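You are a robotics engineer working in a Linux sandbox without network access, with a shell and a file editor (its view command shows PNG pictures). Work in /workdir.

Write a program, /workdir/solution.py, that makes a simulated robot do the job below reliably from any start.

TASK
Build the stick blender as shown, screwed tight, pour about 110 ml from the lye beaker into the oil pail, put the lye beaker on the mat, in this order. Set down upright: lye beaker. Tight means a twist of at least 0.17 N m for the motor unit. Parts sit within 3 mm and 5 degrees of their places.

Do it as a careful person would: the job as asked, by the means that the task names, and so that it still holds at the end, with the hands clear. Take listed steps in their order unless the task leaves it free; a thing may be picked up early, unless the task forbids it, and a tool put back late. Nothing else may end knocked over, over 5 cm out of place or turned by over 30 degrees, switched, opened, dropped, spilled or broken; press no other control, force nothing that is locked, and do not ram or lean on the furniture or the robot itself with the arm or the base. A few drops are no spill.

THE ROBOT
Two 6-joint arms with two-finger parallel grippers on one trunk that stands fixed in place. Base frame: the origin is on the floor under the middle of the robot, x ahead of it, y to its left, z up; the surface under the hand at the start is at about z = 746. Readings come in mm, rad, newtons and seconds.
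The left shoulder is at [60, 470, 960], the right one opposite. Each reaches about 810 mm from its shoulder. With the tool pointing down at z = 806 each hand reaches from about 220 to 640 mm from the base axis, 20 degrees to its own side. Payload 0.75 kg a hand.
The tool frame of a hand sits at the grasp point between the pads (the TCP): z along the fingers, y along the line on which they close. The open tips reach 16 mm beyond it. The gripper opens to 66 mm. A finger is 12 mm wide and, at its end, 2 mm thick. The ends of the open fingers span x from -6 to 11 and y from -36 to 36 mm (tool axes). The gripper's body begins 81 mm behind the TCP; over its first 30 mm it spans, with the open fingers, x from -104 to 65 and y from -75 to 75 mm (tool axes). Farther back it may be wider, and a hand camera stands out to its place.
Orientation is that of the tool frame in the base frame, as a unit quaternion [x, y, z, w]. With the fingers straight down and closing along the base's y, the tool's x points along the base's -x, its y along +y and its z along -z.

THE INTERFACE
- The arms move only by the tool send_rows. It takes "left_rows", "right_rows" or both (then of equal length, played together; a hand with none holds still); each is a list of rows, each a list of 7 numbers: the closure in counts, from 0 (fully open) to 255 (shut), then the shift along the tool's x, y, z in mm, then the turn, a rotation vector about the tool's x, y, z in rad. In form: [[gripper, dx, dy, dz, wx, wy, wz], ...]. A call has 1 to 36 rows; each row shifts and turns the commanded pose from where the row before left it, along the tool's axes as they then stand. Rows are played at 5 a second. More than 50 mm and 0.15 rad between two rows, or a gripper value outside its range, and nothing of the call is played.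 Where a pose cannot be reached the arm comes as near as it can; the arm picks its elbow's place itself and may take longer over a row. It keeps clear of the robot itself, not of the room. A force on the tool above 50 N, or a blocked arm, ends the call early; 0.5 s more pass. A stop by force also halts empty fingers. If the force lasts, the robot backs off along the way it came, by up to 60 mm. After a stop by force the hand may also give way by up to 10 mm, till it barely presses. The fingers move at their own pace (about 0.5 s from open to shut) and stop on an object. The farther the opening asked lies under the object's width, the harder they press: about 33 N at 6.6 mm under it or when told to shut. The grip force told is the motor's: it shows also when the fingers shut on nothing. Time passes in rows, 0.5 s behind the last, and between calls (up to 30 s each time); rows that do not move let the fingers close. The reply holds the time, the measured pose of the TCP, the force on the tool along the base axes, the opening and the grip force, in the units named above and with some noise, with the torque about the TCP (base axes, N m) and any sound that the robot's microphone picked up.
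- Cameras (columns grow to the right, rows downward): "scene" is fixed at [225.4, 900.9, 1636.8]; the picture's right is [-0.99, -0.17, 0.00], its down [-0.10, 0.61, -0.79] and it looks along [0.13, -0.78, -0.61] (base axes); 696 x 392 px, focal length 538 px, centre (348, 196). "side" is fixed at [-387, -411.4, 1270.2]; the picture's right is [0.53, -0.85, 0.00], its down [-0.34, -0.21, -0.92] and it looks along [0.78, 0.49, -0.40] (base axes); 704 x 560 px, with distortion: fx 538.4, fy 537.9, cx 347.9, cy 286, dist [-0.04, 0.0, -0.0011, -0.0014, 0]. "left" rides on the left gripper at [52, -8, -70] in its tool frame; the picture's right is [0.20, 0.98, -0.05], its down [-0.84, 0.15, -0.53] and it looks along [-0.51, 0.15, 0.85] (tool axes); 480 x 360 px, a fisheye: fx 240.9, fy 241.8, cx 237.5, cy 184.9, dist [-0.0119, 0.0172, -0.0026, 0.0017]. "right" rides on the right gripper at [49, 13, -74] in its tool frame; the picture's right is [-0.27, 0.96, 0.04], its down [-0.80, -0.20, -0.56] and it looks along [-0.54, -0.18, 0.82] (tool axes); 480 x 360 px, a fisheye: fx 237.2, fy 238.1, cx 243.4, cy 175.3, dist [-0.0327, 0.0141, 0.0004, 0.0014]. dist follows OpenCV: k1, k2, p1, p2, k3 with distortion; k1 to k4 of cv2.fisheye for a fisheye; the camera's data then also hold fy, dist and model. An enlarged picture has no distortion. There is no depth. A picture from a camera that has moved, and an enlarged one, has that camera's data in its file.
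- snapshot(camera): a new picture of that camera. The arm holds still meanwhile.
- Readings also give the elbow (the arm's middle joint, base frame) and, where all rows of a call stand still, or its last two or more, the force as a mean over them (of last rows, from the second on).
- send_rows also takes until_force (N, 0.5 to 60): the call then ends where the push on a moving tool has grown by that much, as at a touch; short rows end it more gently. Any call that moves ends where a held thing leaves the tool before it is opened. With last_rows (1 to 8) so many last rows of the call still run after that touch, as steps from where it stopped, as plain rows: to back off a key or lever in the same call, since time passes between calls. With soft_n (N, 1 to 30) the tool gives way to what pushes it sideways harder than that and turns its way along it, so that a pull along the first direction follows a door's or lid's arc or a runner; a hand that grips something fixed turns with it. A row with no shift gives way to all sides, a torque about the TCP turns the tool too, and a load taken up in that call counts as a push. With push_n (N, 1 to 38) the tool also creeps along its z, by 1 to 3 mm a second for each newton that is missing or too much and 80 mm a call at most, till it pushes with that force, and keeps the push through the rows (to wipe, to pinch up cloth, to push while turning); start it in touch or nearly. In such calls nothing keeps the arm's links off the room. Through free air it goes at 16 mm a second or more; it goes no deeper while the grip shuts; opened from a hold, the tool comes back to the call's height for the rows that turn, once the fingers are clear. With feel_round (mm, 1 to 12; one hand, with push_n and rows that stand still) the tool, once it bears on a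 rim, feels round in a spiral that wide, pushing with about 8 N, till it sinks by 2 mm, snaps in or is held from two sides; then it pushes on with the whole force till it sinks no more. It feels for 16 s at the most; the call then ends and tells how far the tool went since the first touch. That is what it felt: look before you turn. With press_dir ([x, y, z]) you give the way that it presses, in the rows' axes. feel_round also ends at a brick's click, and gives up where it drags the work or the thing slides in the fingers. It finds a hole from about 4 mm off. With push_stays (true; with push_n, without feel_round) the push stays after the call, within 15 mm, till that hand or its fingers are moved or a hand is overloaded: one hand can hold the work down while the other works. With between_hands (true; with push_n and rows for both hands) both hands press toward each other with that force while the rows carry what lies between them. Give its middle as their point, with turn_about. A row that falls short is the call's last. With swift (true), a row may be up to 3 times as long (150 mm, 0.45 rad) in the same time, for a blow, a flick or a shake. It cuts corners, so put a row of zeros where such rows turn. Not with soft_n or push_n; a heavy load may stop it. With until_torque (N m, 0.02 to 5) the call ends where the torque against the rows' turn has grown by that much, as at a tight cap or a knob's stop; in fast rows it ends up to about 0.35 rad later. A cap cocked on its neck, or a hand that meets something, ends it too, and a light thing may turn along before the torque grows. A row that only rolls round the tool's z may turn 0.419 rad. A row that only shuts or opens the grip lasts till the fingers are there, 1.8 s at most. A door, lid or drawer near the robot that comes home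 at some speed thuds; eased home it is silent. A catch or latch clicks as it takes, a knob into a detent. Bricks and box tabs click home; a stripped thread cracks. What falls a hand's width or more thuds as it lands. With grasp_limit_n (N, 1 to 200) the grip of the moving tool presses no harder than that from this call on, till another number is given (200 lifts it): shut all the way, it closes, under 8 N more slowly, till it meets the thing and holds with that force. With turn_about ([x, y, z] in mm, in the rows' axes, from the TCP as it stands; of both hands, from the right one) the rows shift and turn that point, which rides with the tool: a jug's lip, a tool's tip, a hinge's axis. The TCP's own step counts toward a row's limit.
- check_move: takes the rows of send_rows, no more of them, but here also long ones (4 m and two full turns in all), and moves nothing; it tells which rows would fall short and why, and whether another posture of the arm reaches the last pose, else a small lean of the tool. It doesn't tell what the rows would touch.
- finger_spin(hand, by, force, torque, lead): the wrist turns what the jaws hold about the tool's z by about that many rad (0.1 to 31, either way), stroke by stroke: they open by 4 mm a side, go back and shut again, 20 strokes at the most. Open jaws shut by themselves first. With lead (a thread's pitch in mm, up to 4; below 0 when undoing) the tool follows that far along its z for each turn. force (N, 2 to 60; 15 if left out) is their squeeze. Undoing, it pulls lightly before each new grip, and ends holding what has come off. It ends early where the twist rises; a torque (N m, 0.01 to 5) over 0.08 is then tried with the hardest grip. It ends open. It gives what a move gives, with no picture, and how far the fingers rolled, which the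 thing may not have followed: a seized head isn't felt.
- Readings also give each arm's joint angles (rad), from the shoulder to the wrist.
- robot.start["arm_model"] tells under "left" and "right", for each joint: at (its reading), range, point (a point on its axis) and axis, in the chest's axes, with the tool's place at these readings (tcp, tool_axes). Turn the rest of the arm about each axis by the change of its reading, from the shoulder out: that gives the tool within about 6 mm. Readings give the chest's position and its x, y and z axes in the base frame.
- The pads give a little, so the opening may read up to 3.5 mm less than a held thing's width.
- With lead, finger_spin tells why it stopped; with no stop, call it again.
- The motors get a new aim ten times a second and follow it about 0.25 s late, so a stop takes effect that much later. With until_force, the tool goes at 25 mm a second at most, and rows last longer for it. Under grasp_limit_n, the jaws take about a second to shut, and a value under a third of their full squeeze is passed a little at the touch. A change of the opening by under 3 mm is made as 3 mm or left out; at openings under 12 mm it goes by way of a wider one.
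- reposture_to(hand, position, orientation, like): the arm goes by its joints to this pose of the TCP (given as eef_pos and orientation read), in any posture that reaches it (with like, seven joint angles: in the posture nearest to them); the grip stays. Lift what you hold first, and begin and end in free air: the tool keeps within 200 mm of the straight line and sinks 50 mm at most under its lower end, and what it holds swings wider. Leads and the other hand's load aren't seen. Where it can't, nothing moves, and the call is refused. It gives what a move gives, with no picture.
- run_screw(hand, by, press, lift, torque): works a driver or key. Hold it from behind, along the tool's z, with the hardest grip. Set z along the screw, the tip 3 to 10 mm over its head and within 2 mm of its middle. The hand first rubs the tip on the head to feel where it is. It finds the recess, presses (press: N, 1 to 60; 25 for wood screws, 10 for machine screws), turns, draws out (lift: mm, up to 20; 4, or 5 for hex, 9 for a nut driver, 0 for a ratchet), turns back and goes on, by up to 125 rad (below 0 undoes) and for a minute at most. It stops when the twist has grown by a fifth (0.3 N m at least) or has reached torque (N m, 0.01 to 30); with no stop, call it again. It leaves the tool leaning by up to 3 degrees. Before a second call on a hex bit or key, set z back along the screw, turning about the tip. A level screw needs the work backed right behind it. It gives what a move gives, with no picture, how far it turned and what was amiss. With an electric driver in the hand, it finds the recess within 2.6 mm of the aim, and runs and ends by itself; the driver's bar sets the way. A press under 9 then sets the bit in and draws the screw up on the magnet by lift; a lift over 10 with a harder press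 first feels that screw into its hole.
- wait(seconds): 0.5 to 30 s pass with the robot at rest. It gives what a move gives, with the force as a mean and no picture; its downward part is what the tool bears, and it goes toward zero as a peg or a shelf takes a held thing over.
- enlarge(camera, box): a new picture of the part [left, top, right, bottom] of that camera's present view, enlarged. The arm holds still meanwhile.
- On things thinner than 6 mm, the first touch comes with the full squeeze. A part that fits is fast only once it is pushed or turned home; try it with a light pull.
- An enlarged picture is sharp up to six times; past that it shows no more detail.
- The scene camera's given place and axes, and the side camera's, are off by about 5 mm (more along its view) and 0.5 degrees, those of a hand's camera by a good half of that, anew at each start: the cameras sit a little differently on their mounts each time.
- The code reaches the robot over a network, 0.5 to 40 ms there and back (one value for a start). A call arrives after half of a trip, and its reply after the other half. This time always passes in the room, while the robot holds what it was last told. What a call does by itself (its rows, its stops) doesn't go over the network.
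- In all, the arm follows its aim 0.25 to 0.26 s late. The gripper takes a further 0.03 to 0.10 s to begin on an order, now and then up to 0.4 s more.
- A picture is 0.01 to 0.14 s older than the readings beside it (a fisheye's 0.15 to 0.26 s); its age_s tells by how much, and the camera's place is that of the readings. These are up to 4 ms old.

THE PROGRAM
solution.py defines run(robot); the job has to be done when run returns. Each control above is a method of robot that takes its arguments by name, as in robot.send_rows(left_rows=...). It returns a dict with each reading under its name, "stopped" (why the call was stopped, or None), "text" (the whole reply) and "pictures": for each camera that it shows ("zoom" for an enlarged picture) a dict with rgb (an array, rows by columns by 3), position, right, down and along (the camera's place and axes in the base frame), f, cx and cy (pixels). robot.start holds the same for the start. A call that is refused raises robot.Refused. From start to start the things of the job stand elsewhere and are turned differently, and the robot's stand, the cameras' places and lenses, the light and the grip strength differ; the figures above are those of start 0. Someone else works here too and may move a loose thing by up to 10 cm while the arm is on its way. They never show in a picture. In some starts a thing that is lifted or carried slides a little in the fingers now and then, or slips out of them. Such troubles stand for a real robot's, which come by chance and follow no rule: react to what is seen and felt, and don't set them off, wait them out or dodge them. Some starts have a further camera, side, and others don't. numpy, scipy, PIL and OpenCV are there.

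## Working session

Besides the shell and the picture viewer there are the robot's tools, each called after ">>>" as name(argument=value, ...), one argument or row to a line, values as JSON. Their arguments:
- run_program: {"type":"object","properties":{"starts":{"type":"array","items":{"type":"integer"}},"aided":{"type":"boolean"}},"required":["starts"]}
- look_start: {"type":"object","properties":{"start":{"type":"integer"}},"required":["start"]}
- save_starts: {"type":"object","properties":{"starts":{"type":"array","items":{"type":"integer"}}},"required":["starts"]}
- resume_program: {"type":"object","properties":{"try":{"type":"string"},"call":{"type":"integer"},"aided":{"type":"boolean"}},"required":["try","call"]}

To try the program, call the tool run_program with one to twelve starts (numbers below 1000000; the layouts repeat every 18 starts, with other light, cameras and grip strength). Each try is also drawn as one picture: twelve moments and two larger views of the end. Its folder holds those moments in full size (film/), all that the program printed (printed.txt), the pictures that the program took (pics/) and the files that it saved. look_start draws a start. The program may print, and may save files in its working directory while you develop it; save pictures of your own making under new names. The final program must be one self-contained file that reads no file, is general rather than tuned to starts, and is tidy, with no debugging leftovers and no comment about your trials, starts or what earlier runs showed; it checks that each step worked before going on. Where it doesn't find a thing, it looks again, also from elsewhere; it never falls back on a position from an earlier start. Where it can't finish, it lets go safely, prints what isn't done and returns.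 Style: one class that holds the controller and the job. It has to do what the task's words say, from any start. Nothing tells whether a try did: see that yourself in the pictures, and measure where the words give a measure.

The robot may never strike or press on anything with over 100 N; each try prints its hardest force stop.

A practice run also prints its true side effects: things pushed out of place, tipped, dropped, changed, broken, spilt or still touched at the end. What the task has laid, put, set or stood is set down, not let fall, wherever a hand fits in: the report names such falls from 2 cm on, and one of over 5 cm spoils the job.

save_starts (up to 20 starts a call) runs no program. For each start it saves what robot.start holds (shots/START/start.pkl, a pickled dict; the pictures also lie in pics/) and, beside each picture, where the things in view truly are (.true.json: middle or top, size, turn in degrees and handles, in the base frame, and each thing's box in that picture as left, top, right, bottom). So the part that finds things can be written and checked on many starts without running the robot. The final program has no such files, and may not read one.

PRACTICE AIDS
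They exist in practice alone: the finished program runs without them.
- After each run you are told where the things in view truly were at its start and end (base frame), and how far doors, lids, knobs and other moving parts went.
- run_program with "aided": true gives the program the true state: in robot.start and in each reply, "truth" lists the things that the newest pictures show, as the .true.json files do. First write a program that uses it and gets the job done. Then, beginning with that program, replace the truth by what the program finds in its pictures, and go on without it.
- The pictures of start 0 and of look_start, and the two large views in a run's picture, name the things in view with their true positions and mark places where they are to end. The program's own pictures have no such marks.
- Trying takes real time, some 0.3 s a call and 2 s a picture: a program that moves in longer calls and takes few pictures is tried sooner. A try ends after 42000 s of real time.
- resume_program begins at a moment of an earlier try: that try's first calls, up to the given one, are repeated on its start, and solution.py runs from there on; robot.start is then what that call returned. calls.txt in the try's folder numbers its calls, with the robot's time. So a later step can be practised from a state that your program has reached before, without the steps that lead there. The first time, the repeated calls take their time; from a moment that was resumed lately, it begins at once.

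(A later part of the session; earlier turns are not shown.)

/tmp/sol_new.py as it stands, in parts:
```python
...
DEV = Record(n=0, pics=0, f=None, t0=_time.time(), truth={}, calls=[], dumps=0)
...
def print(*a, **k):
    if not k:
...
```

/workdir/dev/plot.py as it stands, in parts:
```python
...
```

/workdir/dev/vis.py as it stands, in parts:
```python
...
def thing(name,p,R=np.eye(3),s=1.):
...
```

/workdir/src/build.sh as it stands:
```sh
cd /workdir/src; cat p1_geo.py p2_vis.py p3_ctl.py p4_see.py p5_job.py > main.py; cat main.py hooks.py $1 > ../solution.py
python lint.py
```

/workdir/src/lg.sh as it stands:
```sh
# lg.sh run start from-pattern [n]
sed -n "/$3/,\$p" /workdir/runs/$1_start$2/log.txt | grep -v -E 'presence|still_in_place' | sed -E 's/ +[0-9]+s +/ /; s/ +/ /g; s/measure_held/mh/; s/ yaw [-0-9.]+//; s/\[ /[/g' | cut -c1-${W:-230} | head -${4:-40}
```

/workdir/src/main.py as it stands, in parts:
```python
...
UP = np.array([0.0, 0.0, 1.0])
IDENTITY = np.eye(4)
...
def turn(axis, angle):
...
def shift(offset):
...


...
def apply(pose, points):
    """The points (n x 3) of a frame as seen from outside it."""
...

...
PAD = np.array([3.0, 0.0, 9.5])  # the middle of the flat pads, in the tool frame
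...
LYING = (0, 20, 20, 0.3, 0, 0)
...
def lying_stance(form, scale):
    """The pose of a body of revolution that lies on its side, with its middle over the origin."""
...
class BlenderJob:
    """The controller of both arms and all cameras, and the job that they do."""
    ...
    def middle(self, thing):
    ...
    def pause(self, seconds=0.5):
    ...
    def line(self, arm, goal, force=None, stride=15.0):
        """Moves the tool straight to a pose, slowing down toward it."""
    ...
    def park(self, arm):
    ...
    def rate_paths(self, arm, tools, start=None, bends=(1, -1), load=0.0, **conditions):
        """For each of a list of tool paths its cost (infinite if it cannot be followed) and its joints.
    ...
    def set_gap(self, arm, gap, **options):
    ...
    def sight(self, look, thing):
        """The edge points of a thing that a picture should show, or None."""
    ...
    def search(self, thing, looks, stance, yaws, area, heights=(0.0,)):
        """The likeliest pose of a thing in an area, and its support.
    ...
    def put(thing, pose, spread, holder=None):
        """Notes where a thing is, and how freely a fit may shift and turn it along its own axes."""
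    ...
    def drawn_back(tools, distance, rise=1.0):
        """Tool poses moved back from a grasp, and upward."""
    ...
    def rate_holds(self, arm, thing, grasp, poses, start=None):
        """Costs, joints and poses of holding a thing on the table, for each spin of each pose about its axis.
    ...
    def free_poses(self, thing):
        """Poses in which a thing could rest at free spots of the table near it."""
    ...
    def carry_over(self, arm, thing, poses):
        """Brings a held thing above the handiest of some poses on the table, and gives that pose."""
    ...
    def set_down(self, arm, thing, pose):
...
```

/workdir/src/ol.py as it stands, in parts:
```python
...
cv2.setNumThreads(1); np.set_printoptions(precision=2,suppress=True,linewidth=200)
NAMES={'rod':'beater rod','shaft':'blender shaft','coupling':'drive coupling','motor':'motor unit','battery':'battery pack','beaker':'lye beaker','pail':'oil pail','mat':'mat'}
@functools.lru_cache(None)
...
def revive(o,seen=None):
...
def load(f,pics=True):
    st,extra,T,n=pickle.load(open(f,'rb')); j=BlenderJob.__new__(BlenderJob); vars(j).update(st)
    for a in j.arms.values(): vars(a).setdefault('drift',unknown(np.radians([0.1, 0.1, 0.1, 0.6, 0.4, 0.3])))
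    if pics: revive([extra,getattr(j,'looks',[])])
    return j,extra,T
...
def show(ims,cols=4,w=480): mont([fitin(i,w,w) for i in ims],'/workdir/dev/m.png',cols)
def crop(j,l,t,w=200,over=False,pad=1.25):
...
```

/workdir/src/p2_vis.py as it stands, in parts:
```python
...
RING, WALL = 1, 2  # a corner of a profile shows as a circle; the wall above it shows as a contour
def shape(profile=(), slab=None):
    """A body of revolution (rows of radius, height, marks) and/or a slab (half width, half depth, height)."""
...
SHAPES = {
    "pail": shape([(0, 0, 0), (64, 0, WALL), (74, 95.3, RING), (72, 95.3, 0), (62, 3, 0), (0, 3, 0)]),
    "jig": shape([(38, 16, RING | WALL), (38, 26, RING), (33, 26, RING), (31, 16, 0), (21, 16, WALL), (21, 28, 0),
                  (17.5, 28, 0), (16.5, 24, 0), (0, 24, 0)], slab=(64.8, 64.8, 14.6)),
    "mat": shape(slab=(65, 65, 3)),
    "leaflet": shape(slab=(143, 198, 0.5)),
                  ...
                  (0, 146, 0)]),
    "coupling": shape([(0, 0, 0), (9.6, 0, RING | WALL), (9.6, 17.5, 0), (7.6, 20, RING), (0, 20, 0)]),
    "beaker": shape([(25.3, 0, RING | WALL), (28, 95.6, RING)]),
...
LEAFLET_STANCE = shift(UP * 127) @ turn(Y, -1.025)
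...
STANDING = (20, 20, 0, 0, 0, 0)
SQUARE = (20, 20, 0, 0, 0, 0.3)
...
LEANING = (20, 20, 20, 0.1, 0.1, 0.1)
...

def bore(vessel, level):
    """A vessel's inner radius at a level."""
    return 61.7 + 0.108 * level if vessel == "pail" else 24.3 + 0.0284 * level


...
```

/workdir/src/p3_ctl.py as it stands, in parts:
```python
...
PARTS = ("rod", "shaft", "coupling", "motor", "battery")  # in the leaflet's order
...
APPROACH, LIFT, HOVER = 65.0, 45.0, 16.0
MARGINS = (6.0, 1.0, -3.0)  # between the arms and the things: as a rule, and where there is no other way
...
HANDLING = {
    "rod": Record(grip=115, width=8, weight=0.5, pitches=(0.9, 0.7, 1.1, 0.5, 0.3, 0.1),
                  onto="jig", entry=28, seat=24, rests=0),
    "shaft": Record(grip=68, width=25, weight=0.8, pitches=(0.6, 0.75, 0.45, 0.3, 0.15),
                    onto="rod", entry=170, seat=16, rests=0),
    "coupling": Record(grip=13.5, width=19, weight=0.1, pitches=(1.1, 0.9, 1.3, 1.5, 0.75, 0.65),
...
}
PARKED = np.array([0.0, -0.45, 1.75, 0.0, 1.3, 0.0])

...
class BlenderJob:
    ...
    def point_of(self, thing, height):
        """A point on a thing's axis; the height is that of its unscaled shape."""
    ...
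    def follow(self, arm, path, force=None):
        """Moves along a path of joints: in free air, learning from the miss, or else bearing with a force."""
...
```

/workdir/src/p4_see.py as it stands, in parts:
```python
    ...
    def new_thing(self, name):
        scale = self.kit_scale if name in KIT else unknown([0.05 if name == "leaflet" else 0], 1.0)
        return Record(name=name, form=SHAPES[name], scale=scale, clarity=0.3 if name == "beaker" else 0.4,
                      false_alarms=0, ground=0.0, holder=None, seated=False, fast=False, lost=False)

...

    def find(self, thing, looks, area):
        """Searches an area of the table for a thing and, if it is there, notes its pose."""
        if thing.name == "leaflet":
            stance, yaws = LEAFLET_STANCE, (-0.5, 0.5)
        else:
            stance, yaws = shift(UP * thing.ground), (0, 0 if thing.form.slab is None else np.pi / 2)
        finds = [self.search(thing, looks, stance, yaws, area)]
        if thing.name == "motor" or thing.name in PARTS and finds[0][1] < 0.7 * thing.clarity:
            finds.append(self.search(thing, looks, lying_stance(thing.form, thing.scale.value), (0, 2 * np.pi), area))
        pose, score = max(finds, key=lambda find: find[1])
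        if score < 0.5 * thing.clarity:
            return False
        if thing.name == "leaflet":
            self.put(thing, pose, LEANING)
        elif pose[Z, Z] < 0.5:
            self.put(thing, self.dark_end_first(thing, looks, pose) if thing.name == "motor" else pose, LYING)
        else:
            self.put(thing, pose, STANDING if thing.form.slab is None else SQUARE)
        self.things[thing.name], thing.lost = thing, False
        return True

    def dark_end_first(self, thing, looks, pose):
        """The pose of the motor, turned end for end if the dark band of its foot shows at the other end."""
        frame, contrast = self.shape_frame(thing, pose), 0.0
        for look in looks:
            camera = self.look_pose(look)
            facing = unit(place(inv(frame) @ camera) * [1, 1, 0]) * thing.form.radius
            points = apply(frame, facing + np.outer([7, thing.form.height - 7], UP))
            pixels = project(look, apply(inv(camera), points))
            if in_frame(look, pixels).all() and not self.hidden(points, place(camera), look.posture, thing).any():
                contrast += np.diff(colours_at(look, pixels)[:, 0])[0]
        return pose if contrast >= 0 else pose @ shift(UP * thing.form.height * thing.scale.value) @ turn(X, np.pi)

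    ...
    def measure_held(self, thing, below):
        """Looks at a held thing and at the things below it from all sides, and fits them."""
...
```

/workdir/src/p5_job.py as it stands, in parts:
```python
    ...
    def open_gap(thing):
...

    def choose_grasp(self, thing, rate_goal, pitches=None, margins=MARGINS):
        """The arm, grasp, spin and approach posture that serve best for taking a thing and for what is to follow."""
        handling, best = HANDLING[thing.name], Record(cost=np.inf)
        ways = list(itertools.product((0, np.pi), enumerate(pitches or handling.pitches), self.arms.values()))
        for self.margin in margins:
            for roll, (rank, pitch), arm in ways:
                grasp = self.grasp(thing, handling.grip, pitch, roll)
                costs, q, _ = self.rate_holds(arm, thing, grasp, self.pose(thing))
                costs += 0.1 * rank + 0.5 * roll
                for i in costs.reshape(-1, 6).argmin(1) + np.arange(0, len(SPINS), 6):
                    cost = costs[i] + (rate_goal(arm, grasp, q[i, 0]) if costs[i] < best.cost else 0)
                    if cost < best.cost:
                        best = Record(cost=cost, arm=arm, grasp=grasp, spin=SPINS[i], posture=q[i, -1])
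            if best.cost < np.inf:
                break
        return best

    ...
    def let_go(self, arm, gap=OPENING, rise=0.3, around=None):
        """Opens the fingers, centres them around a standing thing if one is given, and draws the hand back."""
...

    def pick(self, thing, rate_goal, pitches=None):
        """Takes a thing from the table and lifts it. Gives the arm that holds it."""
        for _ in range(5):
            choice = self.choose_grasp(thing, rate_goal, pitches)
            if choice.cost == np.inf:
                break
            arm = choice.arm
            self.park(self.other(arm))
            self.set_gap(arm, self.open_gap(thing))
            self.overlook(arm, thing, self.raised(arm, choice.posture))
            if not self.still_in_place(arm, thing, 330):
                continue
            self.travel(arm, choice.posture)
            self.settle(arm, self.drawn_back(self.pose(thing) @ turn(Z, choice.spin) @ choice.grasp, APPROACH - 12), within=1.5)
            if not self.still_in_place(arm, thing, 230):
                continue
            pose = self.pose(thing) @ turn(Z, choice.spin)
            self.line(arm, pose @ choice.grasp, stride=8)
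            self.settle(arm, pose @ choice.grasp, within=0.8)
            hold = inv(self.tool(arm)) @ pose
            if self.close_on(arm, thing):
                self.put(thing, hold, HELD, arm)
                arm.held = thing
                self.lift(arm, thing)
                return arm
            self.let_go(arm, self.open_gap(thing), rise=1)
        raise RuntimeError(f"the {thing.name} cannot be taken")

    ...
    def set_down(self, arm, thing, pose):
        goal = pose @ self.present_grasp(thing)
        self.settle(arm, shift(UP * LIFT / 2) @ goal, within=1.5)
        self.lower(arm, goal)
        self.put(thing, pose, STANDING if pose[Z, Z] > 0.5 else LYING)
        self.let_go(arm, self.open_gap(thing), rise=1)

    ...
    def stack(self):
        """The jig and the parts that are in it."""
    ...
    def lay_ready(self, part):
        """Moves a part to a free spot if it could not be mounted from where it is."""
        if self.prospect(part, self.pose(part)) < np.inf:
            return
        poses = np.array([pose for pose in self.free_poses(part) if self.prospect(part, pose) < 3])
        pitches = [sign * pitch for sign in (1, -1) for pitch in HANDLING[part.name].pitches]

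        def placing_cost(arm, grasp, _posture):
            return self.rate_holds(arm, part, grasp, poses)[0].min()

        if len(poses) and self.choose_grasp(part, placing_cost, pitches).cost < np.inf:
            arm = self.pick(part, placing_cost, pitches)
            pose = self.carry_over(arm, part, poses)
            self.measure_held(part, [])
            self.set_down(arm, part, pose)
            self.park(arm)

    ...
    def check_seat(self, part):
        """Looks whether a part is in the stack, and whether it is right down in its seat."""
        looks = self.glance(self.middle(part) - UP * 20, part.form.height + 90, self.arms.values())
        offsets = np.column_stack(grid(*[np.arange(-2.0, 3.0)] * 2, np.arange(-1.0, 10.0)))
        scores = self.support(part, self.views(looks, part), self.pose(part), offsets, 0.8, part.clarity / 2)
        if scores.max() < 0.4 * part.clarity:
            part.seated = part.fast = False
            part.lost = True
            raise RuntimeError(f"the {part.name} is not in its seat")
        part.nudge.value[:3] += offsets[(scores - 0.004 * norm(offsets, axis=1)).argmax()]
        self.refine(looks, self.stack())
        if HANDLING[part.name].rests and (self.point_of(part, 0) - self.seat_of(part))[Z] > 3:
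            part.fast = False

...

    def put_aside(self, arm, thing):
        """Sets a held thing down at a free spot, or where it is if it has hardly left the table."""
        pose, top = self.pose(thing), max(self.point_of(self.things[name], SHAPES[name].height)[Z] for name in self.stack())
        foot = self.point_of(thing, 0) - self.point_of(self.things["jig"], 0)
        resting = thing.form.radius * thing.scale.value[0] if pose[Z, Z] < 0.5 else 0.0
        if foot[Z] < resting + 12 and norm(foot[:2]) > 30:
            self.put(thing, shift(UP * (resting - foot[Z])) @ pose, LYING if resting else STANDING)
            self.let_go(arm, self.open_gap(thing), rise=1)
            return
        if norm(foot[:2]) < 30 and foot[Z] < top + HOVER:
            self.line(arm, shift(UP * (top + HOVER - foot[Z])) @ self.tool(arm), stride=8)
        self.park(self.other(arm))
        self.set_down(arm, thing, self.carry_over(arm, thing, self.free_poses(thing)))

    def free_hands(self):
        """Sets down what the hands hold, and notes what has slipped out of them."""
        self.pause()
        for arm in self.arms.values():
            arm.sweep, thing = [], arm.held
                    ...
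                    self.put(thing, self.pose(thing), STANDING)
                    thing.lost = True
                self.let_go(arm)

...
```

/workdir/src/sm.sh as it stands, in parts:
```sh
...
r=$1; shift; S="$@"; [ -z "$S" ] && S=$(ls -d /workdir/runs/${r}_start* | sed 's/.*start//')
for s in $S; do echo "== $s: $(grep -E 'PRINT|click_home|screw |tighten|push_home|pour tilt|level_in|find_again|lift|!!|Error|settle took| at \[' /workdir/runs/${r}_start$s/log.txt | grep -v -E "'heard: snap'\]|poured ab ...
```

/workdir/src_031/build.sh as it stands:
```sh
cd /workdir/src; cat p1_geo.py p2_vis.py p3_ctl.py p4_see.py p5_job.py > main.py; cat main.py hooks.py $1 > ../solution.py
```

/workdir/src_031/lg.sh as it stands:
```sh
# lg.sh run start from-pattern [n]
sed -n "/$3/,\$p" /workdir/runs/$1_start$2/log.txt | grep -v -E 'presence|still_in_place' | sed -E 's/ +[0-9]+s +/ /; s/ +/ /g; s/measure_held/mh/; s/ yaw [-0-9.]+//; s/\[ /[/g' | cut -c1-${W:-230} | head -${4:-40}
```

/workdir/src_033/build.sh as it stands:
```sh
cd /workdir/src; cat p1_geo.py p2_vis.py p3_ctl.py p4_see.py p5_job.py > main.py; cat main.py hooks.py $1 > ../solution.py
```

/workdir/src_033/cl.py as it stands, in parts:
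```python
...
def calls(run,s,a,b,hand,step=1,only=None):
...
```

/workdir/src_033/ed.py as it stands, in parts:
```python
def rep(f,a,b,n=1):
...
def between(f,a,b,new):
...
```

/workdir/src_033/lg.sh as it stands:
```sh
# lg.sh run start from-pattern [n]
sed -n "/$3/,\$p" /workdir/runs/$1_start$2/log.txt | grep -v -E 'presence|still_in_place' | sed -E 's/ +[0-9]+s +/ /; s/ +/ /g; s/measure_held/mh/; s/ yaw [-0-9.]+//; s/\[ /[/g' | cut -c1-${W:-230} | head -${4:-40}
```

```bash
cd /workdir/runs && grep -H -E "PRINT trouble" 0[23]*_start*/log.txt | sed -E 's/ +[0-9]+s +/ /; s/\/log.txt//; s/PRINT trouble: //' | awk -F: '{k=$1; c[k]++; if(c[k]<=2) print}' | cut -c1-170
```

```text
028_start19:348 the left arm does not get where it is sent
028_start23:343 the coupling is not fast; it is 4.5 mm above its seat
028_start23:374 the coupling is not in its seat
028_start24:114 the coupling cannot be taken
028_start24:664 the motor is not fast; it is 1.0 mm above its seat
028_start26:656 the battery does not go into its seat
028_start26:807 the battery does not go into its seat
028_start31:398 the right arm was stopped: stopped in row 3 (right hand): the force on the tool passed its limit at 50 N (the readings are from after the stop); the comma
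028_start31:399 the motor cannot be set down
028_start33:501 the motor cannot be taken
028_start33:502 the motor cannot be taken
032_start16:555 the motor is not between the fingers
032_start16:565 the motor is not in its seat
032_start23:775 the right arm does not get where it is sent
032_start24:120 the coupling cannot be taken
032_start24:726 the left arm was stopped: stopped in row 4 (left hand): the held thing left the tool; the commanded pose is now the measured one
032_start33:636 the motor is not in its seat
032_start33:639 the left arm was stopped: stopped in row 14 (left hand): the held thing left the tool; the commanded pose is now the measured one
034_start16:325 the coupling cannot be taken
034_start16:408 the coupling cannot be taken
034_start38:170 the rod cannot be taken
034_start38:251 the rod cannot be taken
034_start43:310 something holds the left arm back
034_start43:376 something holds the left arm back
034_start46:135 something holds the left arm back
037_start43:300 something holds the left arm back
037_start59:655 the left arm was stopped: stopped in row 5 (left hand): the held thing left the tool; the commanded pose is now the measured one
```

```bash
cd /workdir/src && rm -f ../dev/m.png && cat > t2.py <<'E'
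from ol import *
ims=[]
for s,n in ((64,'battery'),(67,'battery'),(65,'coupling'),(68,'coupling')):
    j,_,T=load(glob.glob(f'../runs/040_start{s}/st/*end.pkl')[0],False)
    _,(t,L,a),_=load(sorted(glob.glob(f'../runs/040_start{s}/st/*_find.pkl'))[-1])
    t=j.things[n]; L=[l for l in L if j.sight(l,t)]
    L=([l for l in L if l.camera.arm]+[l for l in L if not l.camera.arm]*3)[:5]
    ims+=[crop(j,l,t,200,False,1.5) for l in L]
show(ims,5,200)
E
python t2.py
```

```text
(no output)
```

View /workdir/dev/m.png

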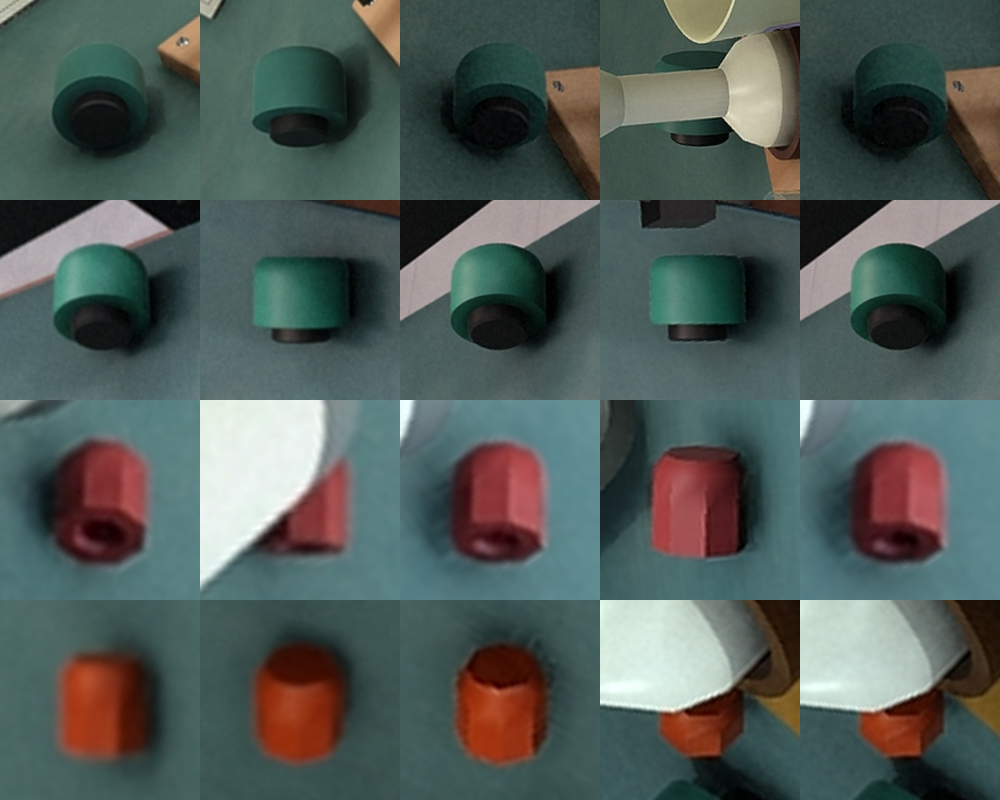

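```bash
cd /workdir/src && rm -f ../dev/m.png && sh lg.sh 040 66 'DROPPED' 14 | cut -c1-150; cat > t3.py <<'E'
from ol import *
ims=[]
for f in sorted(glob.glob(f'../runs/040_start66/st/*_find.pkl'))[9:14]:
    j,(t,L,a),T=load(f); R=T['beater rod']; print(f[-12:],len(L),a.ravel(),{k:R[k] for k in ('centre','yaw','tilt')},t.clarity)
    c=np.array(R['centre'][:2],float); st=lying_stance(t.form,t.scale.value)
    t0=time.time(); p,s=j.search(t,L,st,(0,2*np.pi),c+[[-20],[20]]); j.put(t,p,LYING); print('  near',j.middle(t),p[:3,2],s)
    if len(L)>30 and not ims: ims=[crop(j,l,t,240,False,1.1) for l in L if j.sight(l,t)][:8]
    p,s=j.search(t,L,st,(0,2*np.pi),a); j.put(t,p,LYING); print('  area',j.middle(t),p[:3,2],s,time.time()-t0)
show(ims,4,240)
E
python t3.py
```

```text
123 PRINT trouble: DROPPED rod
123 at ['attempt', 'mount', '_set_on2']
123 free_hands =========== 032_free_hands.pkl
139 find rod False 033
145 find rod False 034
150 find rod False 035
237 find rod False 036
237 PRINT trouble: the rod is nowhere to be seen
237 at ['attempt', 'find_lost', 'find_again']
237 free_hands =========== 037_free_hands.pkl
249 find rod False 038
255 find rod False 039
260 find rod False 040
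342 find rod False 041
033_find.pkl 6 [329.47  76.67 589.47 336.67] {'centre': [639.0, 180.0, 760.0], 'yaw': 5.0, 'tilt': 95} 0.5593587736018637
  near [635.85 179.27   9.52] [ 0.05 -1.   -0.08] 0.31724540512152344
  area [380.26 251.     9.52] [-0.94  0.32 -0.08] 0.15609213685193604 0.5350463390350342
034_find.pkl 9 [329.47  76.67 589.47 336.67] {'centre': [639.0, 180.0, 760.0], 'yaw': 5.0, 'tilt': 95} 0.5593587736018637
  near [635.85 179.27   9.52] [ 0.05 -1.   -0.08] 0.3217613420983731
  area [367.18 244.7    9.52] [-0.79  0.61 -0.08] 0.14807686574516585 0.8084273338317871
035_find.pkl 12 [329.47  76.67 589.47 336.67] {'centre': [639.0, 180.0, 760.0], 'yaw': 5.0, 'tilt': 95} 0.5593587736018637
  near [635.85 179.27   9.52] [ 0.05 -1.   -0.08] 0.3124566121980377
  area [367.18 244.7    9.52] [-0.79  0.61 -0.08] 0.1514828890924912 1.0739619731903076
036_find.pkl 57 [ 200. -520.  700.  620.] {'centre': [639.0, 180.0, 760.0], 'yaw': 5.0, 'tilt': 95} 0.5593587736018637
  near [639.73 181.21   9.52] [ 0.09 -0.99 -0.08] 0.26344302538039294
  area [244.35 603.96   9.52] [ 0.9   0.43 -0.08] 0.2794939217892837 8.04481291770935
038_find.pkl 6 [329.47  76.67 589.47 336.67] {'centre': [639.0, 180.0, 760.0], 'yaw': 5.0, 'tilt': 95} 0.5593587736018637
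  near [635.85 181.21   9.52] [ 0.05 -1.   -0.08] 0.29829781805842703
  area [372.51 244.21   9.52] [-0.8   0.6  -0.08] 0.15289564177283482 0.537757158279419
```

View /workdir/dev/m.png

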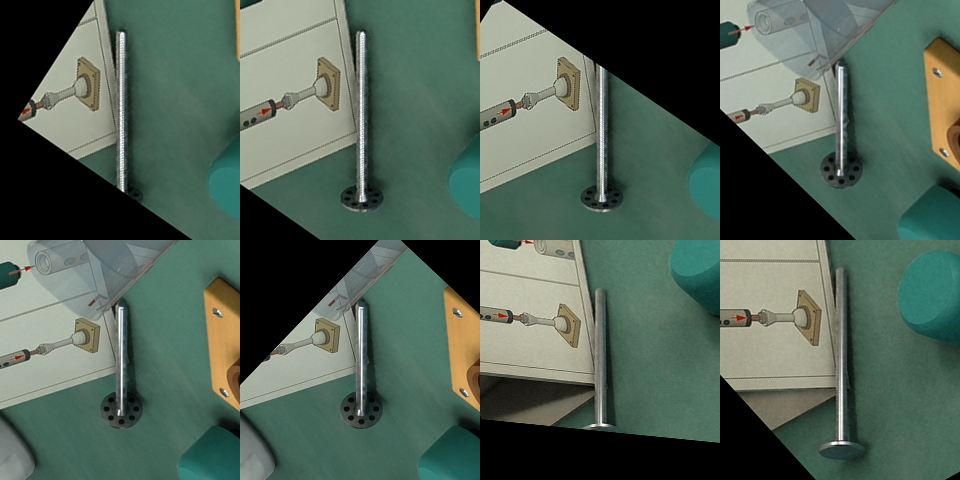

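```bash
cd /workdir/src && python - <<'E'
import pickle,numpy as np
for d,n,name in (('037_start59',655,'battery pack'),('032_start24',726,'battery pack')):
    C=pickle.load(open(f'../runs/{d}/calls.pkl','rb'))
    for c in C:
        if n-4<=c[0]<=n+12:
            T=[(t['centre'],t['tilt']) for t in c[2].get('truth') or [] if t['name']==name]
            print(d,c[0],c[1],c[2].get('t'),c[2].get('left_eef_pos'),c[2].get('left_finger_gap'),T)
E
```

```text
037_start59 651 send_rows 770.7 [432.8, 301.1, 782.1] 55.8 [([434.0, 297.0, 768.0], 0)]
037_start59 652 send_rows 771.4 [433.8, 300.8, 782.0] 55.1 [([435.0, 297.0, 768.0], 0)]
037_start59 653 wait 772.4 [433.8, 300.8, 782.0] 55.1 [([435.0, 297.0, 768.0], 0)]
037_start59 654 send_rows 774.8 [433.6, 302.8, 825.7] 55.1 [([435.0, 299.0, 812.0], 1)]
037_start59 655 send_rows 776.7 [453.4, 301.9, 979.0] 0.0 [([420.0, 322.0, 771.0], 90)]
037_start59 656 wait 777.8 [453.4, 301.9, 979.0] 0.0 [([420.0, 322.0, 771.0], 90)]
037_start59 657 send_rows 778.7 [451.4, 296.4, 986.3] 0.0 [([420.0, 322.0, 771.0], 90)]
037_start59 658 send_rows 779.9 [451.2, 296.0, 987.9] 6.1 [([420.0, 322.0, 771.0], 90)]
037_start59 659 send_rows 781.0 [450.7, 295.6, 988.5] 66.0 [([420.0, 322.0, 771.0], 90)]
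037_start59 660 send_rows 784.8 [465.1, 334.0, 1041.5] 66.0 [([420.0, 322.0, 771.0], 90)]
037_start59 661 send_rows 788.1 [380.2, 580.1, 1042.4] 66.0 [([420.0, 322.0, 771.0], 90)]
037_start59 662 wait 789.1 [380.1, 580.1, 1042.3] 66.0 [([420.0, 322.0, 771.0], 90)]
037_start59 663 enlarge None None None [([420.0, 322.0, 771.0], 90)]
037_start59 664 enlarge None None None [([420.0, 322.0, 771.0], 90)]
037_start59 665 enlarge None None None [([420.0, 322.0, 771.0], 90)]
037_start59 666 send_rows 791.9 [536.0, 433.5, 989.1] 66.0 [([420.0, 322.0, 771.0], 90)]
037_start59 667 wait 792.9 [536.0, 433.6, 989.0] 66.0 [([420.0, 322.0, 771.0], 90)]
032_start24 722 send_rows 864.8 [281.9, 330.0, 773.9] 55.0 [([256.0, 326.0, 761.0], 0)]
032_start24 723 send_rows 865.6 [281.9, 330.1, 773.9] 54.4 [([256.0, 326.0, 761.0], 0)]
032_start24 724 wait 866.7 [282.0, 330.2, 773.9] 54.4 [([256.0, 326.0, 761.0], 0)]
032_start24 725 send_rows 869.0 [282.2, 329.6, 817.9] 54.4 [([257.0, 326.0, 804.0], 1)]
032_start24 726 send_rows 870.9 [317.8, 330.2, 926.8] 0.0 [([291.0, 372.0, 764.0], 90)]
032_start24 727 wait 871.9 [317.8, 330.2, 926.8] 0.0 [([291.0, 372.0, 764.0], 90)]
032_start24 728 send_rows 872.8 [317.3, 330.8, 930.7] 0.0 [([291.0, 372.0, 764.0], 90)]
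032_start24 729 send_rows 874.3 [317.1, 331.5, 931.3] 6.0 [([291.0, 372.0, 764.0], 90)]
032_start24 730 send_rows 875.2 [317.5, 331.8, 931.8] 65.6 [([291.0, 372.0, 764.0], 90)]
032_start24 731 send_rows 877.7 [330.9, 364.3, 986.6] 65.6 [([291.0, 372.0, 764.0], 90)]
032_start24 732 send_rows 884.9 [129.7, 159.5, 994.1] 65.6 [([291.0, 372.0, 764.0], 90)]
032_start24 733 wait 885.9 [129.7, 159.5, 994.1] 65.6 [([291.0, 372.0, 764.0], 90)]
032_start24 734 enlarge None None None [([291.0, 372.0, 764.0], 90)]
032_start24 735 enlarge None None None [([291.0, 372.0, 764.0], 90)]
032_start24 736 enlarge None None None [([291.0, 372.0, 764.0], 90)]
032_start24 737 send_rows 888.6 [312.2, 176.4, 962.8] 65.6 [([291.0, 372.0, 764.0], 90)]
032_start24 738 send_rows 890.0 [311.5, 175.6, 941.2] 65.6 [([291.0, 372.0, 764.0], 90)]
```

```bash
cd /workdir/src && cp -r /workdir/src /workdir/src_040 && python - <<'E'
from ed import *
rep('p2_vis.py','''def bore(vessel, level):''','''def end_for_end(form, scale):
    """The pose that swaps the foot and the top of a shape."""
    return shift(UP * form.height * scale) @ turn(X, np.pi)


def bore(vessel, level):''')
rep('p2_vis.py','''    "coupling": shape([(0, 0, 0), (9.6, 0, RING | WALL),''','''    "coupling": shape([(0, 9, 0), (4.4, 0, RING), (9.6, 0, RING | WALL),''')
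between('p4_see.py','''    def find(self, thing, looks, area):''','''    def dark_end_first(''','''    def put_on_table(self, thing, pose):
        upright = STANDING if thing.form.slab is None else SQUARE
        self.put(thing, pose, LEANING if thing.name == "leaflet" else upright if abs(pose[Z, Z]) > 0.5 else LYING)

    def find(self, thing, looks, area):
        """Searches an area of the table for a thing and, if it is there, notes its pose."""
        if thing.name == "leaflet":
            stance, yaws = LEAFLET_STANCE, (-0.5, 0.5)
        else:
            stance, yaws = shift(UP * thing.ground), (0, 0 if thing.form.slab is None else np.pi / 2)
        finds = [self.search(thing, looks, stance, yaws, area)]
        if thing.name == "motor" or thing.name in PARTS and (thing.dropped or finds[0][1] < 0.7 * thing.clarity):
            finds.append(self.search(thing, looks, lying_stance(thing.form, thing.scale.value), (0, 2 * np.pi), area))
            finds.append(self.search(thing, looks, end_for_end(thing.form, thing.scale.value), (0, 0), area))
        pose, score = max(finds, key=lambda find: find[1])
        if score < 0.5 * thing.clarity:
            return False
        self.put_on_table(thing, self.dark_end_first(thing, looks, pose) if thing.name == "motor" else pose)
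        self.things[thing.name], thing.lost = thing, False
        return True

''')
rep('p4_see.py','''pose @ shift(UP * thing.form.height * thing.scale.value) @ turn(X, np.pi)''','''pose @ end_for_end(thing.form, thing.scale.value)''')
rep('p4_see.py','''fast=False, lost=False)''','''fast=False, dropped=False, lost=False)''')
rep('p5_job.py','''            part.lost = True''','''            part.dropped = part.lost = True''')
rep('p5_job.py','''                    thing.lost = True''','''                    thing.dropped = thing.lost = True''')
rep('p5_job.py','''        self.put(thing, pose, STANDING if pose[Z, Z] > 0.5 else LYING)''','''        self.put_on_table(thing, pose)''')
rep('p5_job.py','''    def choose_grasp(self, thing, rate_goal, pitches=None, margins=MARGINS):
        """The arm, grasp, spin and approach posture that serve best for taking a thing and for what is to follow."""
        handling, best = HANDLING[thing.name], Record(cost=np.inf)
        ways = list(itertools.product((0, np.pi), enumerate(pitches or handling.pitches), self.arms.values()))
        for self.margin in margins:
            for roll, (rank, pitch), arm in ways:
                grasp = self.grasp(thing, handling.grip, pitch, roll)''','''    def choose_grasp(self, thing, rate_goal, signs=(1,), margins=MARGINS):
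        """The arm, grasp, spin and approach posture that serve best for taking a thing and for what is to follow.

        The pitches that suit the thing are tried with each of the signs.
        """
        grip, pitches, best = HANDLING[thing.name].grip, HANDLING[thing.name].pitches, Record(cost=np.inf)
        if thing.name != "motor" and self.pose(thing)[Z, Z] < 0.5:
            grip, pitches = min(grip, TOPPLED.grip), TOPPLED.pitches
        ways = list(itertools.product((0, np.pi), enumerate(np.outer(signs, pitches).flat), self.arms.values()))
        for self.margin in margins:
            for roll, (rank, pitch), arm in ways:
                grasp = self.grasp(thing, grip, pitch, roll)''')
rep('p5_job.py','''def pick(self, thing, rate_goal, pitches=None):''','''def pick(self, thing, rate_goal, signs=(1,)):''')
rep('p5_job.py','''self.choose_grasp(thing, rate_goal, pitches)''','''self.choose_grasp(thing, rate_goal, signs)''')
rep('p5_job.py','''        pitches = [sign * pitch for sign in (1, -1) for pitch in HANDLING[part.name].pitches]
''','')
rep('p5_job.py','''self.choose_grasp(part, placing_cost, pitches)''','''self.choose_grasp(part, placing_cost, (1, -1))''')
rep('p5_job.py','''self.pick(part, placing_cost, pitches)''','''self.pick(part, placing_cost, (1, -1))''')
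rep('p3_ctl.py','''PARKED = ''','''# A part that has fallen over is taken no farther than this from its foot, at any pitch that the table allows.
TOPPLED = Record(grip=68, pitches=(0.35, 0.2, 0.5, 0.05, 0.65, -0.1, -0.3, -0.5, -0.65, -0.8))
PARKED = ''')
between('p5_job.py','''    def put_aside(self, arm, thing):''','''        if norm(foot[:2]) < 30 and foot[Z] < top + HOVER:''','''    def put_aside(self, arm, thing):
        """Sets a held thing down at a free spot, or where it is if it has hardly left the table."""
        pose, top = self.pose(thing), max(self.point_of(self.things[name], SHAPES[name].height)[Z] for name in self.stack())
        foot = self.point_of(thing, 0) - self.point_of(self.things["jig"], 0)
        lowest = foot[Z] + thing.scale.value[0] * (thing.form.profile[:, :2] @ [-norm(pose[:2, Z]), pose[Z, Z]]).min()
        if lowest < 12 and norm(foot[:2]) > 30:
            self.put_on_table(thing, shift(-UP * lowest) @ pose)
            self.let_go(arm, self.open_gap(thing), rise=1)
            return
''')
rep('ol.py',"    if pics: revive","    for t in [*j.things.values(),*[e for e in extra if hasattr(e,'form')]]: vars(t).setdefault('dropped',False)\n    if pics: revive")
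E
cat ed.py; sh build.sh; cat > t4.py <<'E'
from ol import *
for d in sys.argv[1:]:
    F=sorted(glob.glob(f'../runs/{d}/st/*_find.pkl'))
    for f in F[9:]:
        j,(t,L,a),T=load(f,False)
        if t.name not in PARTS or len(L)>30: continue
        revive(L); R=T[NAMES[t.name]]; c=np.array(R['centre'][:2],float)
        if not ((c>a[0])&(c<a[1])).all(): continue
        out=[]
        for st,y in ((IDENTITY,0),(lying_stance(t.form,t.scale.value),2*np.pi),(end_for_end(t.form,t.scale.value),0)):
            p,s=j.search(t,L,st,(0,y),a); out.append(s)
            if y: q=p
        print(d,t.name,len(L),'tilt',R['tilt'],np.array(out),'clar %.2f'%t.clarity)
E
python t4.py 040_start63 040_start64 040_start65 040_start67 040_start68 $(cd ../runs; ls -d 037_* 034_*)
```

```text
def rep(f,a,b,n=1):
    s=open('/workdir/src/'+f).read(); assert s.count(a)>=1,(f,a); assert n==0 or s.count(a)==n,(f,a,s.count(a)); open('/workdir/src/'+f,'w').write(s.replace(a,b))
def between(f,a,b,new):
    s=open('/workdir/src/'+f).read(); i=s.index(a); k=s.index(b,i+1) if b else len(s); open('/workdir/src/'+f,'w').write(s[:i]+new+s[k:])
LINT unused {'profile'}
040_start64 shaft 6 tilt 0 [0.58 0.09 0.16] clar 0.55
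040_start64 motor 6 tilt 90 [0.09 0.62 0.06] clar 0.53
040_start64 battery 6 tilt 90 [0.14 0.4  0.14] clar 0.50
040_start65 coupling 6 tilt 90 [0.25 0.56 0.27] clar 0.65
040_start67 shaft 6 tilt 0 [0.5  0.1  0.16] clar 0.58
040_start67 motor 6 tilt 90 [0.09 0.46 0.09] clar 0.61
040_start67 battery 6 tilt 90 [0.19 0.49 0.17] clar 0.61
040_start68 coupling 6 tilt 0 [0.58 0.45 0.48] clar 0.51
040_start68 coupling 6 tilt 90 [0.29 0.55 0.29] clar 0.51
034_start16 coupling 6 tilt 0 [0.43 0.37 0.34] clar 0.57
034_start16 coupling 6 tilt 0 [0.4  0.34 0.32] clar 0.57
034_start16 coupling 6 tilt 0 [0.41 0.34 0.33] clar 0.57
034_start16 coupling 6 tilt 0 [0.4  0.35 0.26] clar 0.57
034_start16 coupling 6 tilt 0 [0.4  0.36 0.33] clar 0.57
034_start16 coupling 6 tilt 0 [0.41 0.34 0.32] clar 0.57
034_start16 coupling 6 tilt 0 [0.4  0.37 0.3 ] clar 0.57
034_start16 coupling 6 tilt 0 [0.42 0.31 0.37] clar 0.57
034_start16 coupling 6 tilt 0 [0.39 0.36 0.29] clar 0.57
034_start16 coupling 6 tilt 0 [0.41 0.34 0.31] clar 0.57
034_start16 coupling 6 tilt 0 [0.39 0.32 0.33] clar 0.57
034_start16 coupling 6 tilt 0 [0.41 0.31 0.35] clar 0.57
034_start16 coupling 6 tilt 0 [0.4  0.34 0.33] clar 0.57
034_start16 coupling 6 tilt 0 [0.39 0.33 0.32] clar 0.57
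034_start16 coupling 6 tilt 0 [0.42 0.33 0.37] clar 0.57
034_start16 coupling 6 tilt 0 [0.39 0.35 0.32] clar 0.57
034_start16 coupling 6 tilt 0 [0.42 0.32 0.33] clar 0.57
034_start16 coupling 6 tilt 0 [0.4  0.31 0.33] clar 0.57
034_start16 coupling 6 tilt 0 [0.44 0.32 0.36] clar 0.57
034_start16 coupling 6 tilt 0 [0.4  0.36 0.33] clar 0.57
034_start16 coupling 6 tilt 0 [0.4  0.3  0.33] clar 0.57
034_start16 coupling 6 tilt 0 [0.4  0.36 0.33] clar 0.57
034_start16 coupling 6 tilt 0 [0.4  0.36 0.3 ] clar 0.57
034_start16 coupling 6 tilt 0 [0.39 0.32 0.33] clar 0.57
034_start16 coupling 6 tilt 0 [0.39 0.31 0.3 ] clar 0.57
034_start16 coupling 6 tilt 0 [0.42 0.31 0.34] clar 0.57
034_start16 coupling 6 tilt 0 [0.41 0.31 0.32] clar 0.57
034_start16 coupling 6 tilt 0 [0.4  0.33 0.33] clar 0.57
034_start16 coupling 6 tilt 0 [0.4  0.35 0.32] clar 0.57
034_start16 coupling 6 tilt 0 [0.4  0.37 0.31] clar 0.57
034_start38 rod 6 tilt 0 [0.31 0.23 0.26] clar 0.49
034_start38 rod 6 tilt 0 [0.38 0.23 0.34] clar 0.49
034_start38 rod 6 tilt 0 [0.31 0.23 0.26] clar 0.49
034_start38 rod 6 tilt 0 [0.32 0.18 0.26] clar 0.49
034_start38 rod 6 tilt 0 [0.29 0.27 0.28] clar 0.49
034_start38 rod 6 tilt 0 [0.31 0.22 0.31] clar 0.49
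034_start38 rod 6 tilt 0 [0.32 0.18 0.32] clar 0.49
034_start38 rod 6 tilt 0 [0.28 0.2  0.28] clar 0.49
034_start38 rod 6 tilt 0 [0.31 0.23 0.32] clar 0.49
034_start38 rod 6 tilt 0 [0.33 0.3  0.3 ] clar 0.49
034_start38 rod 6 tilt 0 [0.34 0.34 0.34] clar 0.49
034_start38 rod 6 tilt 0 [0.25 0.25 0.25] clar 0.49
034_start38 rod 6 tilt 0 [0.3  0.29 0.32] clar 0.49
034_start38 rod 6 tilt 0 [0.33 0.21 0.27] clar 0.49
034_start38 rod 6 tilt 0 [0.28 0.25 0.26] clar 0.49
034_start38 rod 6 tilt 0 [0.31 0.19 0.28] clar 0.49
034_start38 rod 6 tilt 0 [0.32 0.23 0.29] clar 0.49
034_start38 rod 6 tilt 0 [0.31 0.26 0.29] clar 0.49
034_start38 rod 6 tilt 0 [0.32 0.29 0.31] clar 0.49
034_start38 rod 6 tilt 0 [0.33 0.18 0.26] clar 0.49
034_start38 rod 6 tilt 0 [0.28 0.2  0.26] clar 0.49
034_start38 rod 6 tilt 0 [0.31 0.2  0.3 ] clar 0.49
034_start38 rod 6 tilt 0 [0.26 0.2  0.26] clar 0.49
034_start38 rod 6 tilt 0 [0.34 0.18 0.3 ] clar 0.49
034_start38 rod 6 tilt 0 [0.3  0.3  0.29] clar 0.49
034_start38 rod 6 tilt 0 [0.34 0.21 0.3 ] clar 0.49
034_start38 rod 6 tilt 0 [0.32 0.27 0.28] clar 0.49
034_start38 rod 6 tilt 0 [0.3  0.26 0.29] clar 0.49
034_start38 rod 6 tilt 0 [0.3  0.18 0.3 ] clar 0.49
034_start38 rod 6 tilt 0 [0.32 0.22 0.28] clar 0.49
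034_start46 motor 6 tilt 90 [0.09 0.71 0.09] clar 0.60
037_start16 coupling 6 tilt 0 [0.73 0.42 0.58] clar 0.60
037_start38 coupling 6 tilt 0 [0.39 0.34 0.32] clar 0.64
037_start59 motor 6 tilt 90 [0.06 0.53 0.06] clar 0.62
037_start59 battery 6 tilt 90 [0.17 0.53 0.14] clar 0.45
```

```bash
cd /workdir/src && python - <<'E'
from ed import *
between('p4_see.py','''        finds = [self.search(thing, looks, stance, yaws, area)]''','''        if score < 0.5 * thing.clarity:''','''        pose, score = self.search(thing, looks, stance, yaws, area)
        if thing.name == "motor" or thing.name in PARTS and (thing.dropped or score < 0.7 * thing.clarity):
            finds = [self.search(thing, looks, lying_stance(thing.form, thing.scale.value), (0, 2 * np.pi), area)]
            if thing.name != "rod":
                finds.append(self.search(thing, looks, end_for_end(thing.form, thing.scale.value), (0, 0), area))
            toppled = max(finds, key=lambda find: find[1])
            if toppled[1] > score * (1.05 if thing.dropped else 1.5):
                pose, score = toppled
''')
E
cat > x2.py <<'E'
_set_on = BlenderJob.set_on
DEV.dropped = set()
def _set_on2(self, arm, part):
    k = int(_os.getcwd().split('start')[-1])
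    if part.name not in DEV.dropped and part.name in ((PARTS[k % 3], 'battery') if k % 6 else ('rod', 'shaft', 'coupling', 'battery')):
        DEV.dropped.add(part.name); rng = np.random.default_rng(k + len(DEV.dropped))
        if part.name == 'battery' and k % 2:
            for st, signs in ((lying_stance(part.form, part.scale.value), None), (end_for_end(part.form, part.scale.value), 1)):
                poses = self.free_poses(part) @ st
                if signs: arm = self.pick(part, lambda a, g, _: self.rate_holds(a, part, g, poses)[0].min())
                pose = self.carry_over(arm, part, poses); self.measure_held(part, []); self.set_down(arm, part, pose); self.park(arm)
            part.dropped = part.lost = True
            raise RuntimeError('INVERTED')
        tool = self.tool(arm); pad = shift(apply(tool, PAD[None])[0])
        for _ in range(50):
            goal = shift(UP * 25) @ pad @ turn(X, rng.uniform(-.45, .45)) @ turn(Y, rng.uniform(-.45, .45)) @ inv(pad) @ tool
            if self.rate_paths(arm, goal[None, None], arm.q)[0][0] < 3 and (goal @ part.pose)[2, 2] < .93: break
        self.line(arm, goal)
        self.set_gap(arm, arm.gap + 12); self.pause(1); self.line(arm, self.drawn_back(goal, 50)); self.set_gap(arm, 0)
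        raise RuntimeError('DROPPED ' + part.name)
    return _set_on(self, arm, part)
BlenderJob.set_on = _set_on2
BlenderJob.pour_lye = BlenderJob.put_beaker_on_mat = lambda s: None
E
sh build.sh x2.py
```

```text
LINT unused {'profile'}
```

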